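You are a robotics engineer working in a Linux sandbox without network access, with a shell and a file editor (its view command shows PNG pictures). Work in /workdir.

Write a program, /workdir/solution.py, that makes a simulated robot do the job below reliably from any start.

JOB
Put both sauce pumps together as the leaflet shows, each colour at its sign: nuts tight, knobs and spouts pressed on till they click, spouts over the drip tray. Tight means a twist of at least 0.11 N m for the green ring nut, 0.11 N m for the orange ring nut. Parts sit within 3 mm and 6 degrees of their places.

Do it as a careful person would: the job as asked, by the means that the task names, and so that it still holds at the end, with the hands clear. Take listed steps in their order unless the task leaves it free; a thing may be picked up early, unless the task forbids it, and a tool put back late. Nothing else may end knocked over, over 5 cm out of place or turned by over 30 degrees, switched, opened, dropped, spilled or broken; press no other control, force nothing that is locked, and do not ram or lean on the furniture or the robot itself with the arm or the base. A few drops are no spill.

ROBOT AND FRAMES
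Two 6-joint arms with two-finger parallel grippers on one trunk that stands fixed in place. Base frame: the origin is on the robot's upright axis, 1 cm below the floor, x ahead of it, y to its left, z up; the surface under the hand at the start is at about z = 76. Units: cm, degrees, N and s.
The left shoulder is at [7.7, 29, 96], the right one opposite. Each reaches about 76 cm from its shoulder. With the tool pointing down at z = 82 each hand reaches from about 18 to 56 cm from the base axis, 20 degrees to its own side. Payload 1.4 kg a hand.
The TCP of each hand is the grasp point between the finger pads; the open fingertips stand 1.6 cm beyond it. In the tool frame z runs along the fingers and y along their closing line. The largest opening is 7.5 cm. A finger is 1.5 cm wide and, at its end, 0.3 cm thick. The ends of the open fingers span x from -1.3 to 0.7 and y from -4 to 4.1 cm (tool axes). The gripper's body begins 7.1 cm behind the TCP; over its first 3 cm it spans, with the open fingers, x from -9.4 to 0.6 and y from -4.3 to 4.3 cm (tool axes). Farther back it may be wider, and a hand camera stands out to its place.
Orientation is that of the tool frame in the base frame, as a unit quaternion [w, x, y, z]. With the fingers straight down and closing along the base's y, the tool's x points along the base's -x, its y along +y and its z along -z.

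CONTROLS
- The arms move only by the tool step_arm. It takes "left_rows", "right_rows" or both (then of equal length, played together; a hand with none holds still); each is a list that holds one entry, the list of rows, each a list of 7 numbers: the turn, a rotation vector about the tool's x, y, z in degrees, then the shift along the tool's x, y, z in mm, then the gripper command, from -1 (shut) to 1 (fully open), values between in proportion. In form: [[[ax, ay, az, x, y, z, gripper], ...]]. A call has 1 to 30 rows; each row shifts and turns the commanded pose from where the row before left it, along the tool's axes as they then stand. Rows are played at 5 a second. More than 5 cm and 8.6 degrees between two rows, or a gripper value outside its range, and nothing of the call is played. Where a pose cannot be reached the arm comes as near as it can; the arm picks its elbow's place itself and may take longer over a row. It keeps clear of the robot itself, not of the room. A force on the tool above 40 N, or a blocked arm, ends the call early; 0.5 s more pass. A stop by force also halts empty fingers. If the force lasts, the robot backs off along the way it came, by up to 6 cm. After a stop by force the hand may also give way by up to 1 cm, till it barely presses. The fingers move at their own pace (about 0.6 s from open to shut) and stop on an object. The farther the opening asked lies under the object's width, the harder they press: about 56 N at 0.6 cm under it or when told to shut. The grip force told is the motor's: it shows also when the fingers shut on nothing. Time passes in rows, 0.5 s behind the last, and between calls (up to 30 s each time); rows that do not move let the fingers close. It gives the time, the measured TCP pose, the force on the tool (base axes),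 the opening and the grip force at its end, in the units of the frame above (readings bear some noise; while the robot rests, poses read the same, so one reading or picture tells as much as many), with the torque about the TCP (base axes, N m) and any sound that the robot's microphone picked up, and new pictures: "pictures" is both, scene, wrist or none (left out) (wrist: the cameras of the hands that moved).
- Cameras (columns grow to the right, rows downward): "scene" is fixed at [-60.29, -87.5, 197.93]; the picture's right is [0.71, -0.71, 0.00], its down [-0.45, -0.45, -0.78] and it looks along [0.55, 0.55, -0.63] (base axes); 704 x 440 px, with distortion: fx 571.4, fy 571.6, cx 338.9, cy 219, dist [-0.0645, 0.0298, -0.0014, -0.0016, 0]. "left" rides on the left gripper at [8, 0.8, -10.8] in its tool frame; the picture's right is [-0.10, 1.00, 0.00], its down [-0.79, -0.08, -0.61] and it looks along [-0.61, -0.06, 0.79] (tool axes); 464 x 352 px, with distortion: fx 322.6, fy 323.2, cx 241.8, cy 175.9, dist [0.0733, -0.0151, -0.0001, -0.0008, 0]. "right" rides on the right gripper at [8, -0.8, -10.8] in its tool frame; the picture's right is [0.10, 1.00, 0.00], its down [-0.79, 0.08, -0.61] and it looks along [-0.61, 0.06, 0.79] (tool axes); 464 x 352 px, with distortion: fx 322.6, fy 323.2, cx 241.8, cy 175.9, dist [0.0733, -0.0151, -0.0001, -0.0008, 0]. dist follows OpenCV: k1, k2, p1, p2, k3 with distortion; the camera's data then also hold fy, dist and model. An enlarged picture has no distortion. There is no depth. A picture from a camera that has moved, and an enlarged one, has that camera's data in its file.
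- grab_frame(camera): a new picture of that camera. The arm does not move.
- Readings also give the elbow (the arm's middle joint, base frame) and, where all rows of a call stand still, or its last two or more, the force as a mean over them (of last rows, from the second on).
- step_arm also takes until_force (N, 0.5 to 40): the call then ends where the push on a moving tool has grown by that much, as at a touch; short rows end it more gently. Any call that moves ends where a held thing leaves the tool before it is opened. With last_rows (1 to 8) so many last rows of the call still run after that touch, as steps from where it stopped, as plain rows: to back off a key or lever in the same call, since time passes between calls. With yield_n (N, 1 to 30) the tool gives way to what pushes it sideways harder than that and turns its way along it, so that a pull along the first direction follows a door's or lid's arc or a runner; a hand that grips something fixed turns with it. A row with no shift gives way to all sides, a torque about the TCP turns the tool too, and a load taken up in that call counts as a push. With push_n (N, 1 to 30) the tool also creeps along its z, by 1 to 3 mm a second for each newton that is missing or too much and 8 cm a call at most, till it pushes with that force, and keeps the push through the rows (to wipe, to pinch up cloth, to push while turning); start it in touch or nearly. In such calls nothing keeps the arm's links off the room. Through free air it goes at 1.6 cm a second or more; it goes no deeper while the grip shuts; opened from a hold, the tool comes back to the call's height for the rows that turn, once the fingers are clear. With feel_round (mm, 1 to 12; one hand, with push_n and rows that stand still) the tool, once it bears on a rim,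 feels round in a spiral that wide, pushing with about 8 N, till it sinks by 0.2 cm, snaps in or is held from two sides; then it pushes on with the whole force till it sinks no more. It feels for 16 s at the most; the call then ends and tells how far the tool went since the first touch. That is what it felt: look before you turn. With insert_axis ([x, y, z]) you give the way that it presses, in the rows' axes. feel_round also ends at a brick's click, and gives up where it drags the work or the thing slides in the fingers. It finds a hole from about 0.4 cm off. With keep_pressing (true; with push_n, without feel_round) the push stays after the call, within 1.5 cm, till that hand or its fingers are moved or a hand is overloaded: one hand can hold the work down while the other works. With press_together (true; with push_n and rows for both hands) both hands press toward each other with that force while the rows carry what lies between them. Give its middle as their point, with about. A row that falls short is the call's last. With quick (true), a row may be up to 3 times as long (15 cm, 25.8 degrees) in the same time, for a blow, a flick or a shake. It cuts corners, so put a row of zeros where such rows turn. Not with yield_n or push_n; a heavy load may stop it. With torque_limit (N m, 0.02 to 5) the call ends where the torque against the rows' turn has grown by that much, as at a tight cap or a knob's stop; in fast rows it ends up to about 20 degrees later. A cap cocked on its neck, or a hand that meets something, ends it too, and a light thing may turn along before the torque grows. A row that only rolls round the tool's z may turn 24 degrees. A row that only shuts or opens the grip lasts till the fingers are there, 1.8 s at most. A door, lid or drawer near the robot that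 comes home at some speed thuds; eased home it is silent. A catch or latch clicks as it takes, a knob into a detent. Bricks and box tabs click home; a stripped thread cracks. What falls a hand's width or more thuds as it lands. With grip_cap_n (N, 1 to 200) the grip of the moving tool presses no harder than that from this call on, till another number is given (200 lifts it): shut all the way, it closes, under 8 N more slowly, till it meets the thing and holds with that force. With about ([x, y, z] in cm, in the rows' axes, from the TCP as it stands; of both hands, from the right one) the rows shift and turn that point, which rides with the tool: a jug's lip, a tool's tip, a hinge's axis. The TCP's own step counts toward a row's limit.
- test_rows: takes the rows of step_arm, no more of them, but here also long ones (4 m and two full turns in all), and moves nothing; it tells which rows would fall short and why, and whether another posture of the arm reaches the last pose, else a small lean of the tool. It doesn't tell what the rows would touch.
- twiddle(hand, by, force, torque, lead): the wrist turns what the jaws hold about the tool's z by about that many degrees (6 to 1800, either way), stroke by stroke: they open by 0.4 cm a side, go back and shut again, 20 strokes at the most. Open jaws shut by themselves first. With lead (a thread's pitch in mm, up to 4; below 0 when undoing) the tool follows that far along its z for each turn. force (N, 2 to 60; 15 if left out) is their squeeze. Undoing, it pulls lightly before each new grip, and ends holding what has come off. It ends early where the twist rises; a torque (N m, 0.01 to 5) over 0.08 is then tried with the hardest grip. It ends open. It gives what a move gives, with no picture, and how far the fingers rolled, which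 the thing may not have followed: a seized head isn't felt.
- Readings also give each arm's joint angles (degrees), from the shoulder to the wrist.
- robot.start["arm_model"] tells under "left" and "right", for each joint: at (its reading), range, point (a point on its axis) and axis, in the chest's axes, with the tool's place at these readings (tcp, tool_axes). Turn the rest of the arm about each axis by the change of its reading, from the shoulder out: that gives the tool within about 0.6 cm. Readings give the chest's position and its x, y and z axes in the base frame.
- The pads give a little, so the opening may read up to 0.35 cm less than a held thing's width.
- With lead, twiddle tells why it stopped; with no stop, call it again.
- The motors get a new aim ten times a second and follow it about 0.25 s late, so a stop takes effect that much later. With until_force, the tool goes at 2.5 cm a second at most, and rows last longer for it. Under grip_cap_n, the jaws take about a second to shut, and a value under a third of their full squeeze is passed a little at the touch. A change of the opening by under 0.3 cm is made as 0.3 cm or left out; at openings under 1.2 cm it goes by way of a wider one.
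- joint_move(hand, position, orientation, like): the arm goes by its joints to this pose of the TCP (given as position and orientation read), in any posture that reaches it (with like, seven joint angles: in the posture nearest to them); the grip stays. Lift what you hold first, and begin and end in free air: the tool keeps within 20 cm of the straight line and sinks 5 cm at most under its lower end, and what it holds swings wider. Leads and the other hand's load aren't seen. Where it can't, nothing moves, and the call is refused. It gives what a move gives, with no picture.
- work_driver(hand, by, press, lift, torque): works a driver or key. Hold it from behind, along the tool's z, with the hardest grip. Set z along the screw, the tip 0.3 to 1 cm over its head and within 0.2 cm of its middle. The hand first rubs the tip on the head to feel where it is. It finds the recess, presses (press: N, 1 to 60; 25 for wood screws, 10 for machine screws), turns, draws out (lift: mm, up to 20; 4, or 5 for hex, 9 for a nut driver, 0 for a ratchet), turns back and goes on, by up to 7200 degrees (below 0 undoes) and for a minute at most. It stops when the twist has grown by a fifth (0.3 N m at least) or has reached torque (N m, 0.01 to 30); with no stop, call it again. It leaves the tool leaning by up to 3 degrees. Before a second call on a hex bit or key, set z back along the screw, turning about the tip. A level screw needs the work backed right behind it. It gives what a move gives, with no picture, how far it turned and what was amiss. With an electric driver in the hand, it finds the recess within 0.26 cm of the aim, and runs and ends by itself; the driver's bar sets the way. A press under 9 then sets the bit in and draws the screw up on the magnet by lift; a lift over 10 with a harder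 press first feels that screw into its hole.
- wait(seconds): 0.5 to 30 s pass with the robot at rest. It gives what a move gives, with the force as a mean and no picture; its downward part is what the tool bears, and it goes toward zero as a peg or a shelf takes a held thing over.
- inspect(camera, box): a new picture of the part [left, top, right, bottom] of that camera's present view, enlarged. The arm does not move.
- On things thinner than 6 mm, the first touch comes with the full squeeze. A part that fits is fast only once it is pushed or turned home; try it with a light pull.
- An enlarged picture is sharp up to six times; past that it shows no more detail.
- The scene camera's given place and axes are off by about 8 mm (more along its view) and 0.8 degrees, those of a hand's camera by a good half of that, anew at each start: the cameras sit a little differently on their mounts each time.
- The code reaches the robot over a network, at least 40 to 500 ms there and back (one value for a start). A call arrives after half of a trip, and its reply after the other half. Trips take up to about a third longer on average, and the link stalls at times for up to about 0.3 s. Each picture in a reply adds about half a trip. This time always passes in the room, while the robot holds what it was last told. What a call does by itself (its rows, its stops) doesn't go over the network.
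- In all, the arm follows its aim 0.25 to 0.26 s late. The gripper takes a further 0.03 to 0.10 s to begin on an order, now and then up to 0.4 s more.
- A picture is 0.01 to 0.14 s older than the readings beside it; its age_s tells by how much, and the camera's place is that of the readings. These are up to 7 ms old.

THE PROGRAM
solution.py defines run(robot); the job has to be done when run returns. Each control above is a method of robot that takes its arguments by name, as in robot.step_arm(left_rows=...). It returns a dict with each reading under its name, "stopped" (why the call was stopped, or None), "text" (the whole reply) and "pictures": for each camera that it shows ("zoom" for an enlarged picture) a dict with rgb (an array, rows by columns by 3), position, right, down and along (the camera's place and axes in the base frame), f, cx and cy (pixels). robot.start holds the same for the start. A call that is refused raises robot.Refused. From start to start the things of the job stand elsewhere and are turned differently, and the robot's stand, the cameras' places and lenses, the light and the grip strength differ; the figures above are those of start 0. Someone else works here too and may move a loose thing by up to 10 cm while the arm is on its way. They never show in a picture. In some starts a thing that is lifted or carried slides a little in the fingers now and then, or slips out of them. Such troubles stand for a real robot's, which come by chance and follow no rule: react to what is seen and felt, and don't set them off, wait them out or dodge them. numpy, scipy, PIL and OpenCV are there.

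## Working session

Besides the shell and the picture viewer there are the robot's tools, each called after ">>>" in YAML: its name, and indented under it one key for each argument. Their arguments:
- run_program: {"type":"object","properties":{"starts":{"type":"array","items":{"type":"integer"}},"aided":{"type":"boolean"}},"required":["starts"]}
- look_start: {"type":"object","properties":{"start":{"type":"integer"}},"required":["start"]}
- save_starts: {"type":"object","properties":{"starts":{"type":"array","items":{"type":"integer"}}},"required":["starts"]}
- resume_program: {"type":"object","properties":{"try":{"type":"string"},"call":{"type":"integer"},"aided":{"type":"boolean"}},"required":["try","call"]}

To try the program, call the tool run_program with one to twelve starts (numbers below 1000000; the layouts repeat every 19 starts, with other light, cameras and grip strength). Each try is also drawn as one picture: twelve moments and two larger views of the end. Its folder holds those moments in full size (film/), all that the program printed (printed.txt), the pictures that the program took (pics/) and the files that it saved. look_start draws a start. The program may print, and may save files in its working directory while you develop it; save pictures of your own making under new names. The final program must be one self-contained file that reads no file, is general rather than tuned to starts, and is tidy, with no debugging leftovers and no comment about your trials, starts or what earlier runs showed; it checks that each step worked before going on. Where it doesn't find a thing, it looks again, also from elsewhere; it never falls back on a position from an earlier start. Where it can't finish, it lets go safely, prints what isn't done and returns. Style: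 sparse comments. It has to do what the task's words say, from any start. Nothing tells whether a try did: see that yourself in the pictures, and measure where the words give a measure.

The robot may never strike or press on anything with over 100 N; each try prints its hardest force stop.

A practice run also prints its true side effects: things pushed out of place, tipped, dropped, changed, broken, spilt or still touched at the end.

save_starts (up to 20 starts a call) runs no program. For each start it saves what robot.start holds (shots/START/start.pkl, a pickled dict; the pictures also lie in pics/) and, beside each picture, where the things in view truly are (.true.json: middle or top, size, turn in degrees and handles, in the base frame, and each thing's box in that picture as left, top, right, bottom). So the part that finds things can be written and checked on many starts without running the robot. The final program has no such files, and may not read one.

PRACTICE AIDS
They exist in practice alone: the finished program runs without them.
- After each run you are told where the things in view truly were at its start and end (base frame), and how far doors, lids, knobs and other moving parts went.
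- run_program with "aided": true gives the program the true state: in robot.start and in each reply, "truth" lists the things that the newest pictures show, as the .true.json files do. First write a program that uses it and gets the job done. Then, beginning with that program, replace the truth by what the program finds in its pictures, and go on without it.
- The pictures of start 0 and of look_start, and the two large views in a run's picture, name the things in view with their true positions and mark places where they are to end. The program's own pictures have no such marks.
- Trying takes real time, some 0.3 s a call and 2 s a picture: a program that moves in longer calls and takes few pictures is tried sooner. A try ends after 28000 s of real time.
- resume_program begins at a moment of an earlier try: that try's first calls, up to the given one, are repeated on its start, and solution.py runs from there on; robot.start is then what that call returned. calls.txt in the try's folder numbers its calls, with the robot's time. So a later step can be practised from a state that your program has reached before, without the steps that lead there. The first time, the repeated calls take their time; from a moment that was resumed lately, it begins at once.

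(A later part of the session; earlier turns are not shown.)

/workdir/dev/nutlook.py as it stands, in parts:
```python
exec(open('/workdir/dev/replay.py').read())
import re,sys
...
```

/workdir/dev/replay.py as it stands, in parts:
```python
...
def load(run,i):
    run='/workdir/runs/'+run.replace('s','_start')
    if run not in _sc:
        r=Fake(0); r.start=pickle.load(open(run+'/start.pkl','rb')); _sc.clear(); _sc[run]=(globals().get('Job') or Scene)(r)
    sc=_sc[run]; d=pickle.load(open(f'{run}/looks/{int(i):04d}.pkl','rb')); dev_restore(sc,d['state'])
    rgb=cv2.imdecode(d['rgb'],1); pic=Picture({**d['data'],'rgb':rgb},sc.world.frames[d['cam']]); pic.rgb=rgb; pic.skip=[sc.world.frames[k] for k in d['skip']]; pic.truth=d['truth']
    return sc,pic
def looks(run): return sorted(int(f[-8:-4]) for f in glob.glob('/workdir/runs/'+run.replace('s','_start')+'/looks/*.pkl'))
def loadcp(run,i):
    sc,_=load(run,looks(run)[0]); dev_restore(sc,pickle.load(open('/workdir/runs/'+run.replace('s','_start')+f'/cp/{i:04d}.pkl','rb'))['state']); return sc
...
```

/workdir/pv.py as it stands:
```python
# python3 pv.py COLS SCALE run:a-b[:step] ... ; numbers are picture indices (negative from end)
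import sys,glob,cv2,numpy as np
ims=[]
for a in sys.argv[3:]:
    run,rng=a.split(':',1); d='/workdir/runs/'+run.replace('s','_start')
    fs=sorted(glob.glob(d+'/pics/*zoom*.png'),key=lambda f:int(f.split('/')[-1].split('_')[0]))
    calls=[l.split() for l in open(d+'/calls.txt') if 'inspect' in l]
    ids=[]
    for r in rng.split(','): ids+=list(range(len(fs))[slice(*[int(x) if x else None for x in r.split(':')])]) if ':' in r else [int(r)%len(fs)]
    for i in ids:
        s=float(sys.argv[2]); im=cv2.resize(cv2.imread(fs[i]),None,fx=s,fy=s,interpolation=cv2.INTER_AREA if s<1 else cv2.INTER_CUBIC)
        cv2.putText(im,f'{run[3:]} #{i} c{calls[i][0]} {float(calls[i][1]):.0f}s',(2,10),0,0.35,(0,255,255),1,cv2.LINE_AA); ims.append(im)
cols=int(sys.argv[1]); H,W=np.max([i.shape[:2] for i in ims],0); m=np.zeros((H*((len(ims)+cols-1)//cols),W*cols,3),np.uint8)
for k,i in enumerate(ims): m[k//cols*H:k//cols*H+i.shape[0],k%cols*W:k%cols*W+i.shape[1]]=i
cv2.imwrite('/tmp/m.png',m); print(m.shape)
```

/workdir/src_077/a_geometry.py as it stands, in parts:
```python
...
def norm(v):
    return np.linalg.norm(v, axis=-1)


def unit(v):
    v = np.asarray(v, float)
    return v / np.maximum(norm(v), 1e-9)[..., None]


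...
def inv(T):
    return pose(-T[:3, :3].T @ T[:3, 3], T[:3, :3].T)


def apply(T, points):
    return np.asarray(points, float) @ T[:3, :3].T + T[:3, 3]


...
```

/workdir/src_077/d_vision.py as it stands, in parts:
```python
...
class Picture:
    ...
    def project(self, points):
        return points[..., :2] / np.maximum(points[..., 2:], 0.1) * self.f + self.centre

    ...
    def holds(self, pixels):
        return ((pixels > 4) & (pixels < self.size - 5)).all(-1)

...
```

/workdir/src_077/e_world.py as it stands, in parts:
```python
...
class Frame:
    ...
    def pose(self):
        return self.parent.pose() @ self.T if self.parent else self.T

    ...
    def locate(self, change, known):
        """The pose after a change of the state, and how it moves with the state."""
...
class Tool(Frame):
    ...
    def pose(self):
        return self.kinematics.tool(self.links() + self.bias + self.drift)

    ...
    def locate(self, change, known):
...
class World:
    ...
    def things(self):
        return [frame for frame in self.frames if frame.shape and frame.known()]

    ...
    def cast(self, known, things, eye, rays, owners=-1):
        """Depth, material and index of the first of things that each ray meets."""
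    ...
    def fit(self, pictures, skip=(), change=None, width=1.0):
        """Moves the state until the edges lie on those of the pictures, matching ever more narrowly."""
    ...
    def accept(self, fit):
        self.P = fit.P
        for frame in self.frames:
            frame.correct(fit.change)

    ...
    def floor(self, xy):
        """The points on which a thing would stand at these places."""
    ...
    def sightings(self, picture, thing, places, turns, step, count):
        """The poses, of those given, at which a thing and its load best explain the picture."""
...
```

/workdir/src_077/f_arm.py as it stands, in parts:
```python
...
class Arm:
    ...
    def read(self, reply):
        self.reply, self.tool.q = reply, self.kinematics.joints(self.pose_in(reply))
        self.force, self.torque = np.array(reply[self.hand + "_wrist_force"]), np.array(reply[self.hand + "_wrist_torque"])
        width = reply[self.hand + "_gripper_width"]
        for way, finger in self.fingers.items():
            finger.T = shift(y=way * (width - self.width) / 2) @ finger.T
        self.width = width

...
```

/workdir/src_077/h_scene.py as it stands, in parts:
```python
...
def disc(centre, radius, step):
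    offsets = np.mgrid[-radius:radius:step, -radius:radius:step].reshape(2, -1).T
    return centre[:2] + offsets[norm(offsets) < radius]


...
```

View /tmp/s365b.png

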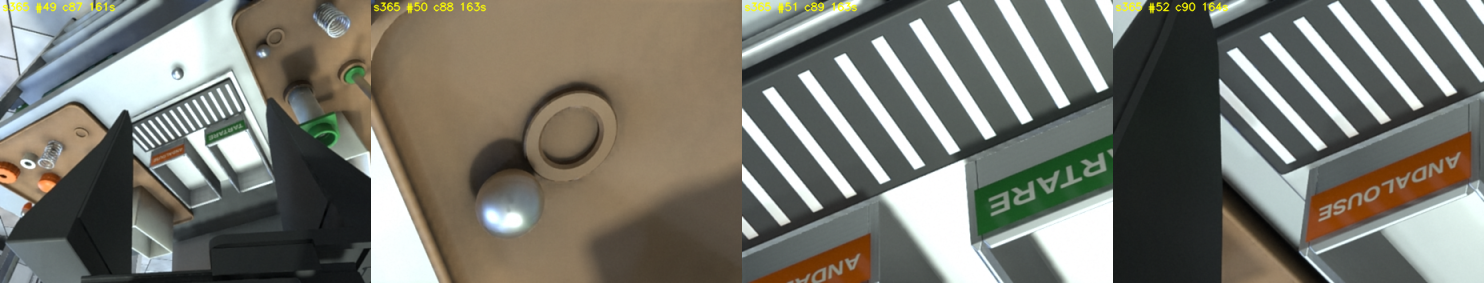

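>>> run_program:
  starts: [365]
  aided: true

```text
start 365: the program crashed; ended at 161 s after 91 calls; force stops 0; side effects: none; picture: runs/078_start365/film.png
truly, at the start (base frame, cm): sauce station middle [51.0, 15.2, 78.2], turned -86.0 degrees; sauce jar middle [59.4, 33.5, 80.7], turned -86.0 degrees; green jar lid middle [58.7, 44.0, 77.8], turned -86.0 degrees; green pump barrel middle [47.5, 30.7, 81.3], turned -86.0 degrees; valve ball middle [39.3, 27.9, 77.2], turned 171.0 degrees; pump spring middle [38.2, 35.2, 78.4], turned -86.0 degrees; green piston middle [47.1, 37.5, 80.7], turned -86.0 degrees; portion collar middle [37.9, 40.7, 77.2], turned -86.0 degrees; sauce jar middle [61.6, -1.8, 80.7], turned -86.0 degrees; orange jar lid middle [62.2, -12.3, 77.8], turned -86.0 degrees; orange pump barrel middle [49.4, -0.6, 81.3], turned -86.0 degrees; valve ball middle [37.7, 17.3, 76.7], turned 80.0 degrees; pump spring middle [40.8, -6.1, 78.4], turned -86.0 degrees; orange piston middle [49.9, -7.4, 80.7], turned -86.0 degrees; portion collar middle [41.1, -11.6, 77.2], turned -86.0 degrees; green ring nut middle [37.5, 46.7, 77.3], turned -86.0 degrees
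truly, at the end (base frame, cm): sauce station middle [51.0, 15.2, 78.2], turned -86.0 degrees; sauce jar middle [59.4, 33.5, 80.7], turned -86.0 degrees; green jar lid middle [58.7, 44.0, 77.8], turned -86.0 degrees; green pump barrel middle [47.5, 30.7, 81.3], turned -86.0 degrees; valve ball middle [39.3, 27.9, 77.2], turned 171.0 degrees; pump spring middle [38.2, 35.2, 78.4], turned -86.0 degrees; green piston middle [47.1, 37.5, 80.7], turned -86.0 degrees; portion collar middle [37.9, 40.7, 77.2], turned -86.0 degrees; sauce jar middle [61.6, -1.8, 80.7], turned -86.0 degrees; orange jar lid middle [62.2, -12.3, 77.8], turned -86.0 degrees; orange pump barrel middle [49.4, -0.6, 81.3], turned -86.0 degrees; valve ball middle [37.7, 17.3, 76.7], turned 80.0 degrees; pump spring middle [40.8, -6.1, 78.4], turned -86.0 degrees; orange piston middle [49.9, -7.4, 80.7], turned -86.0 degrees; portion collar middle [41.1, -11.6, 77.2], turned -86.0 degrees; green ring nut middle [37.5, 46.7, 77.3], turned -86.0 degrees
                                                                                                                                                                                                                                                                                                                                                                                                                                                                                                                                                                                                                                                                                                                                                                                                                                                                                                                                                                                                                                                                                                                                                                                                                                                                                                                                                                                                                  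                                                                                                                                                                                                                                                                                                                                                                                                                                                                                                                                                                                                                                                                                                                                                                                                                                                                                                                                                                                                                                                                                                                                                                     
survey only
```

```bash
cd /workdir && cp solution_final_077.py solution.py; d=$(ls -td runs/* | head -1); echo $d; grep -E "finds\[" $d/printed.txt | cut -c1-100
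```

```text
runs/078_start365
  finds[35] green ball True 0.63 0.63 [37.24 17.87 75.42] yaw 0.0 tilt 0.0
  finds[38] green ball True 0.72 0.72 [37.16 17.91 75.92] yaw 0.0 tilt 0.0
  finds[42] orange ball False 0.00 0.16 [41.4  15.95 77.27] yaw -0.0 tilt 0.0
  finds[43] orange ball False 0.00 0.00 [39.85 -0.08 76.26] yaw 5.3 tilt 0.0
  finds[44] orange ball False 0.00 0.16 [45.6   6.97 77.23] yaw 0.0 tilt 0.0
  finds[48] orange ball False 0.00 0.21 [44.62 13.7  77.22] yaw 0.0 tilt 0.0
  finds[49] orange ball False 0.00 0.00 [39.6  -0.11 76.2 ] yaw 5.3 tilt 0.0
  finds[50] orange ball False 0.00 0.20 [44.77 15.12 77.27] yaw -0.0 tilt 0.0
  finds[55] orange ball False 0.00 0.27 [45.28 14.04 77.19] yaw -0.0 tilt 0.0
  finds[56] orange ball False 0.00 0.20 [45.19 15.22 77.17] yaw 0.0 tilt 0.0
  finds[59] orange ball False 0.00 0.19 [45.33 13.45 77.14] yaw 0.0 tilt 0.0
  finds[62] orange ball False 0.00 0.00 [40.24 -0.44 76.23] yaw 5.4 tilt 0.0
  finds[63] orange ball False 0.00 0.21 [46.49  7.05 76.54] yaw -0.0 tilt 0.0
  finds[64] orange ball False 0.00 0.36 [42.47 11.9  77.18] yaw -0.0 tilt 0.0
  finds[67] orange ball False 0.00 0.17 [44.5  21.88 77.11] yaw 0.0 tilt 0.0
  finds[74] orange ball False 0.00 0.37 [ 50.03 -29.86  75.67] yaw 0.0 tilt 0.0
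  finds[77] orange ball False 0.00 0.42 [ 82.04 -11.9   75.68] yaw -0.0 tilt 0.0
  finds[82] orange ball False 0.00 0.11 [41.38 14.85 77.09] yaw -0.0 tilt 0.0
  finds[83] orange ball False 0.00 0.17 [41.89  9.03 77.08] yaw -0.0 tilt 0.0
  finds[87] orange ball False 0.00 0.00 [39.72  0.66 76.22] yaw 5.2 tilt 0.0
  finds[88] orange ball True 0.52 0.52 [38.65 28.57 76.07] yaw 0.0 tilt 0.0
  finds[91] orange ball True 0.69 0.69 [38.59 28.59 76.13] yaw 0.0 tilt 0.0
```

```bash
cd /workdir && grep -n "def sightings" -A32 src/e_world.py; cat > dev/ballrank.py <<'E'
exec(open('/workdir/dev/replay.py').read())
import re,sys,time
for run in sys.argv[1:]:
    d='/workdir/runs/'+run.replace('s','_start')
    end=min(int(f[-8:-4]) for f in glob.glob(d+'/cp/*.pkl'))
    sc=loadcp(run,end); balls=[p.pose()[:3,3] for p in sc.parts[6:8]]; out=[]
    for i in [i for i in looks(run) if 28<i<=end]:
        sc,pic=load(run,i)
        if pic.f>400 or sc.station.lost or not any(p.lost for p in sc.parts[6:8]): continue
        for p in sc.parts[6:8]: p.lost=True
        sc.world.accept(sc.fit(pic)); part=sc.parts[6]; C=pic.camera.pose()
        r=C[:3,2]; target=C[:3,3]+r*(sc.world.table.T[2,3]-C[2,3])/r[2]
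        places=sc.world.floor(disc(target,25,0.25)); places=places[pic.holds(pic.project(apply(inv(C),places+0.5*Z)))]
        part.lost=False; S=sc.world.sightings(pic,part,places,[np.eye(4)],0.25,25)
        for b in balls:
            if norm(b[:2]-target[:2])<24 and pic.holds(pic.project(apply(inv(C),b[None]+0.8*Z)))[0]:
                ray=unit(b+0.8*Z-C[:3,3])[None]; k=sc.world.locate(np.zeros(len(sc.world.P)))
                if sc.world.cast(k,[t for t in sc.world.things() if t is not part],C[:3,3],ray)[0][0]<norm(b-C[:3,3])-1.5: continue
                out.append(f"{i}:{next((n for n,(s,T) in enumerate(S) if norm(T[:2,3]-b[:2])<0.9),'-')}")
    print(run,' '.join(out),flush=True)
E
(python3 dev/ballrank.py 078s365 063s57 063s59 063s60 063s62 059s16 059s17 > /tmp/a.txt 2>&1 & python3 dev/ballrank.py 063s64 063s69 063s70 063s73 059s48 059s49 > /tmp/b.txt 2>&1; wait); cat /tmp/a.txt /tmp/b.txt
```

```text
303:    def sightings(self, picture, thing, places, turns, step, count):
304-        """The poses, of those given, at which a thing and its load best explain the picture."""
305-        known, things = self.locate(), self.things()
306-        group = [other for other in things if other.rests_on(thing)]
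307-        C, T = known[picture.camera][0], known[thing][0]
308-        ray = C[:3, :3] @ picture.rays(picture.size[None] * [0.5, 0.3])[0]
309-        distance = (np.median(places[:, 2]) - C[2, 3]) / min(ray[2], -0.3)
310-        middle = C[:3, 3] + distance * ray
311-
312-        width, height = picture.size // 4
313-        coarse = picture.rays(4.0 * np.mgrid[:width, :height].T.reshape(-1, 2) + 1.5) @ C[:3, :3].T
314-        depth, behind, _ = self.cast(known, [other for other in things if other not in group], C[:3, 3], coarse)
315-        hits = C[:3, 3] + coarse * np.minimum(depth, 999)[:, None]
316-        covered = np.isfinite(depth) & (hits[:, 2] > self.floor(hits[:, :2])[:, 2] + 0.4)
317-        maps = picture.evidence(max(1.0, 0.6 * step * picture.f / distance))
318-        for layer, image in enumerate(maps):
319-            image[cv2.resize(np.uint8(covered | (behind == layer)).reshape(height, width), tuple(picture.size)) > 0] = 0.1
320-        maps[:, [0, -1]] = maps[:, :, [0, -1]] = 0.1
321-
322-        scores, random, offsets = [], np.random.default_rng(0), np.float32(C[:3, :3].T @ (places - middle).T)
323-        for R in turns:
324-            trial = {**known, **{f: (pose(middle) @ R @ inv(T) @ known[f][0], known[f][1]) for f in group}}
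325-            points, layers, number = [], [], max(25, 100 // len(group))
326-            for outline, _ in self.outlines(picture, trial, group):
327-                some = random.permutation(len(outline.pixel))[:number]
328-                direction = np.round(np.arctan2(*outline.normal[some, ::-1].T) * 8 / np.pi).astype(int) % 8
329-                rays = unit(apply(trial[outline.thing][0], random.choice(outline.thing.shape.cloud, len(some))) - C[:3, 3])
330-                depth, material, _ = self.cast(trial, group, C[:3, 3], rays)
331-                points += [picture.rays(outline.pixel[some]) * outline.range[some, None], rays @ C[:3, :3] * depth[:, None]]
332-                layers += [len(CHROMA) + direction, material]
333-            points, layers = np.vstack(points), np.concatenate(layers)
334-            x, y, z = map(np.add.outer, np.float32(points[layers != ANY].T), offsets)
335-            u, v = (np.clip(a / z * float(picture.f) + float(centre + 0.5), 0, int(size - 1)).astype(np.int32)
078s365 29:0 34:0 34:1 37:0 47:- 52:1 54:8 54:1 61:1 66:2 86:1 86:0
063s57 29:0 34:1 37:1 37:5 41:1
063s59 29:- 34:0 37:0 41:0 44:1 48:0 51:0 51:- 55:0 55:1
063s60 29:5 32:0 35:4 38:0 43:0 48:0 56:0 68:2 71:1 76:1
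063s62 29:- 31:- 34:1 37:5 37:2 40:1 51:0 54:0 57:0 61:1 61:0
059s16 29:0 34:0 37:2 41:0 44:4 48:0 51:0 55:0
059s17 29:0 34:12 37:0 47:0 50:0 53:0 56:0 59:0 63:1 75:2
063s64 33:- 33:- 38:1 38:0 41:0 51:0 54:0 54:2 58:0
063s69 29:0 34:1 38:0 42:0
063s70 29:5 31:17 34:0 37:0 41:1 44:0 44:3 48:0 51:0 51:- 55:5 61:1 65:1 68:0 68:1 71:5 74:3 78:0 78:1 81:2 94:12 97:0 97:- 114:0
063s73 29:0 34:0 37:1 37:7 41:0 44:0 48:1 48:0 53:1 57:0
059s48 29:0 31:0 41:0 44:1 48:3 51:0
059s49 29:0 34:0 37:0 40:0 43:0 47:1
```

```bash
cd /workdir && python3 pv.py 16 0.2 077s254:44:76 077s360:76:140 077s320:76:124 077s190:72:104 077s278:84:116 && cp /tmp/m.png /tmp/last.png; cmp solution.py runs/077_start409/solution.py && md5sum solution.py solution_final_077.py
```

```text
(923, 1488, 3)
f273467ba4a3a53b0e62b6d27082b0dc  solution.py
f273467ba4a3a53b0e62b6d27082b0dc  solution_final_077.py
```

View /tmp/last.png

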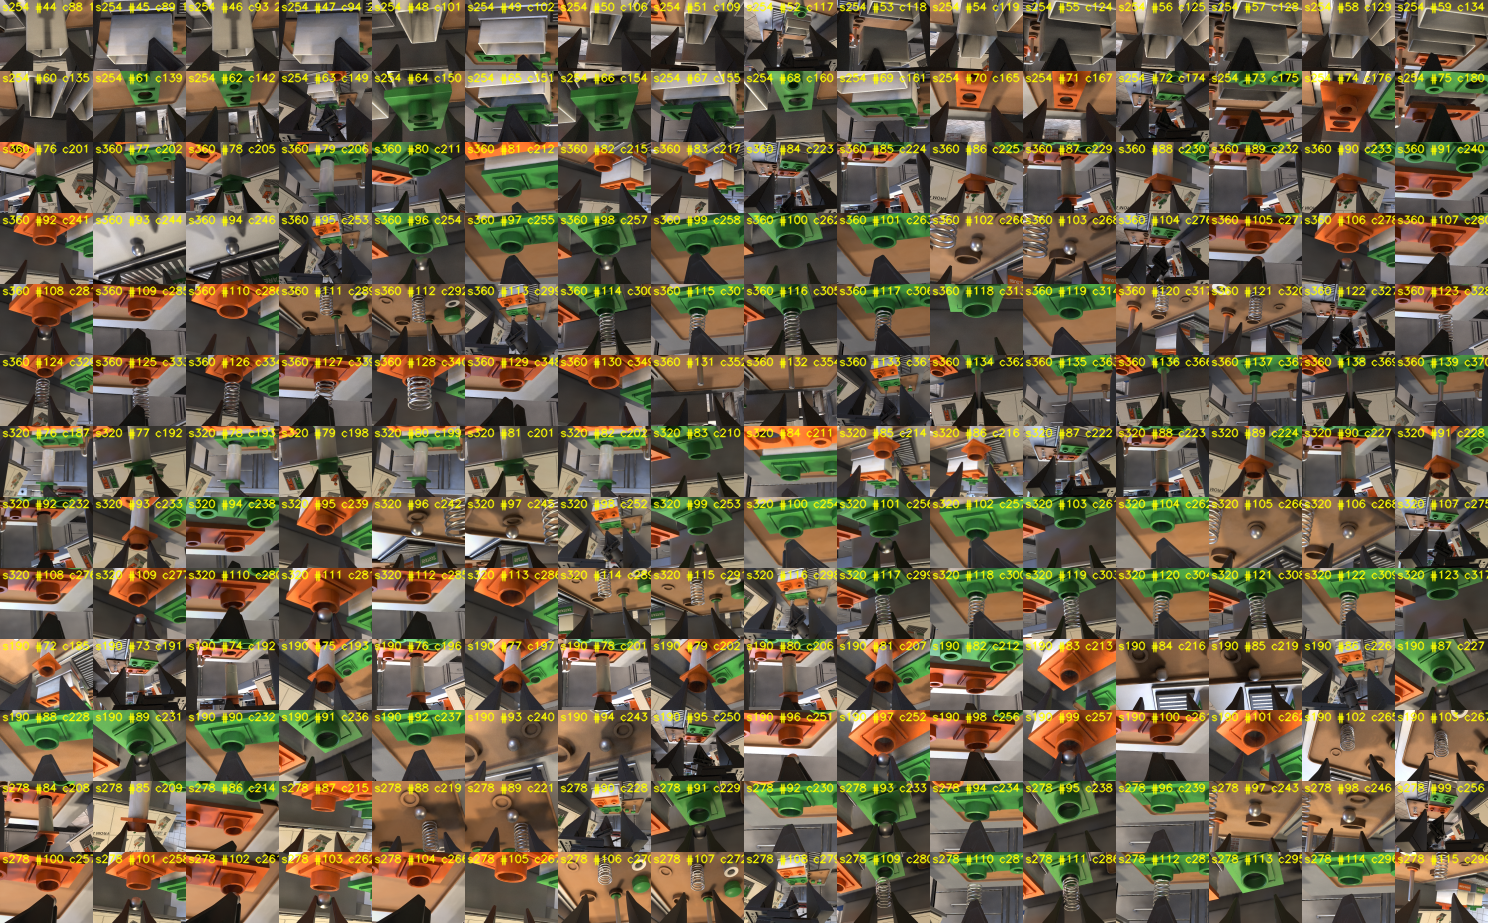

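```bash
cd /workdir && python3 pv.py 10 0.32 077s254:78:88 077s360:66:76 && cp /tmp/m.png /tmp/last2.png; md5sum solution.py; grep -c "open(\|pickle\|DEV" solution.py
```

```text
(226, 1480, 3)
f273467ba4a3a53b0e62b6d27082b0dc  solution.py
0
```

View /tmp/last2.png

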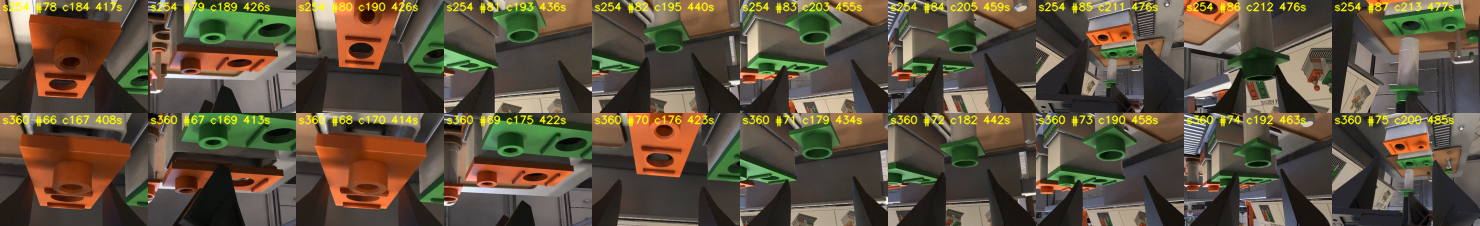

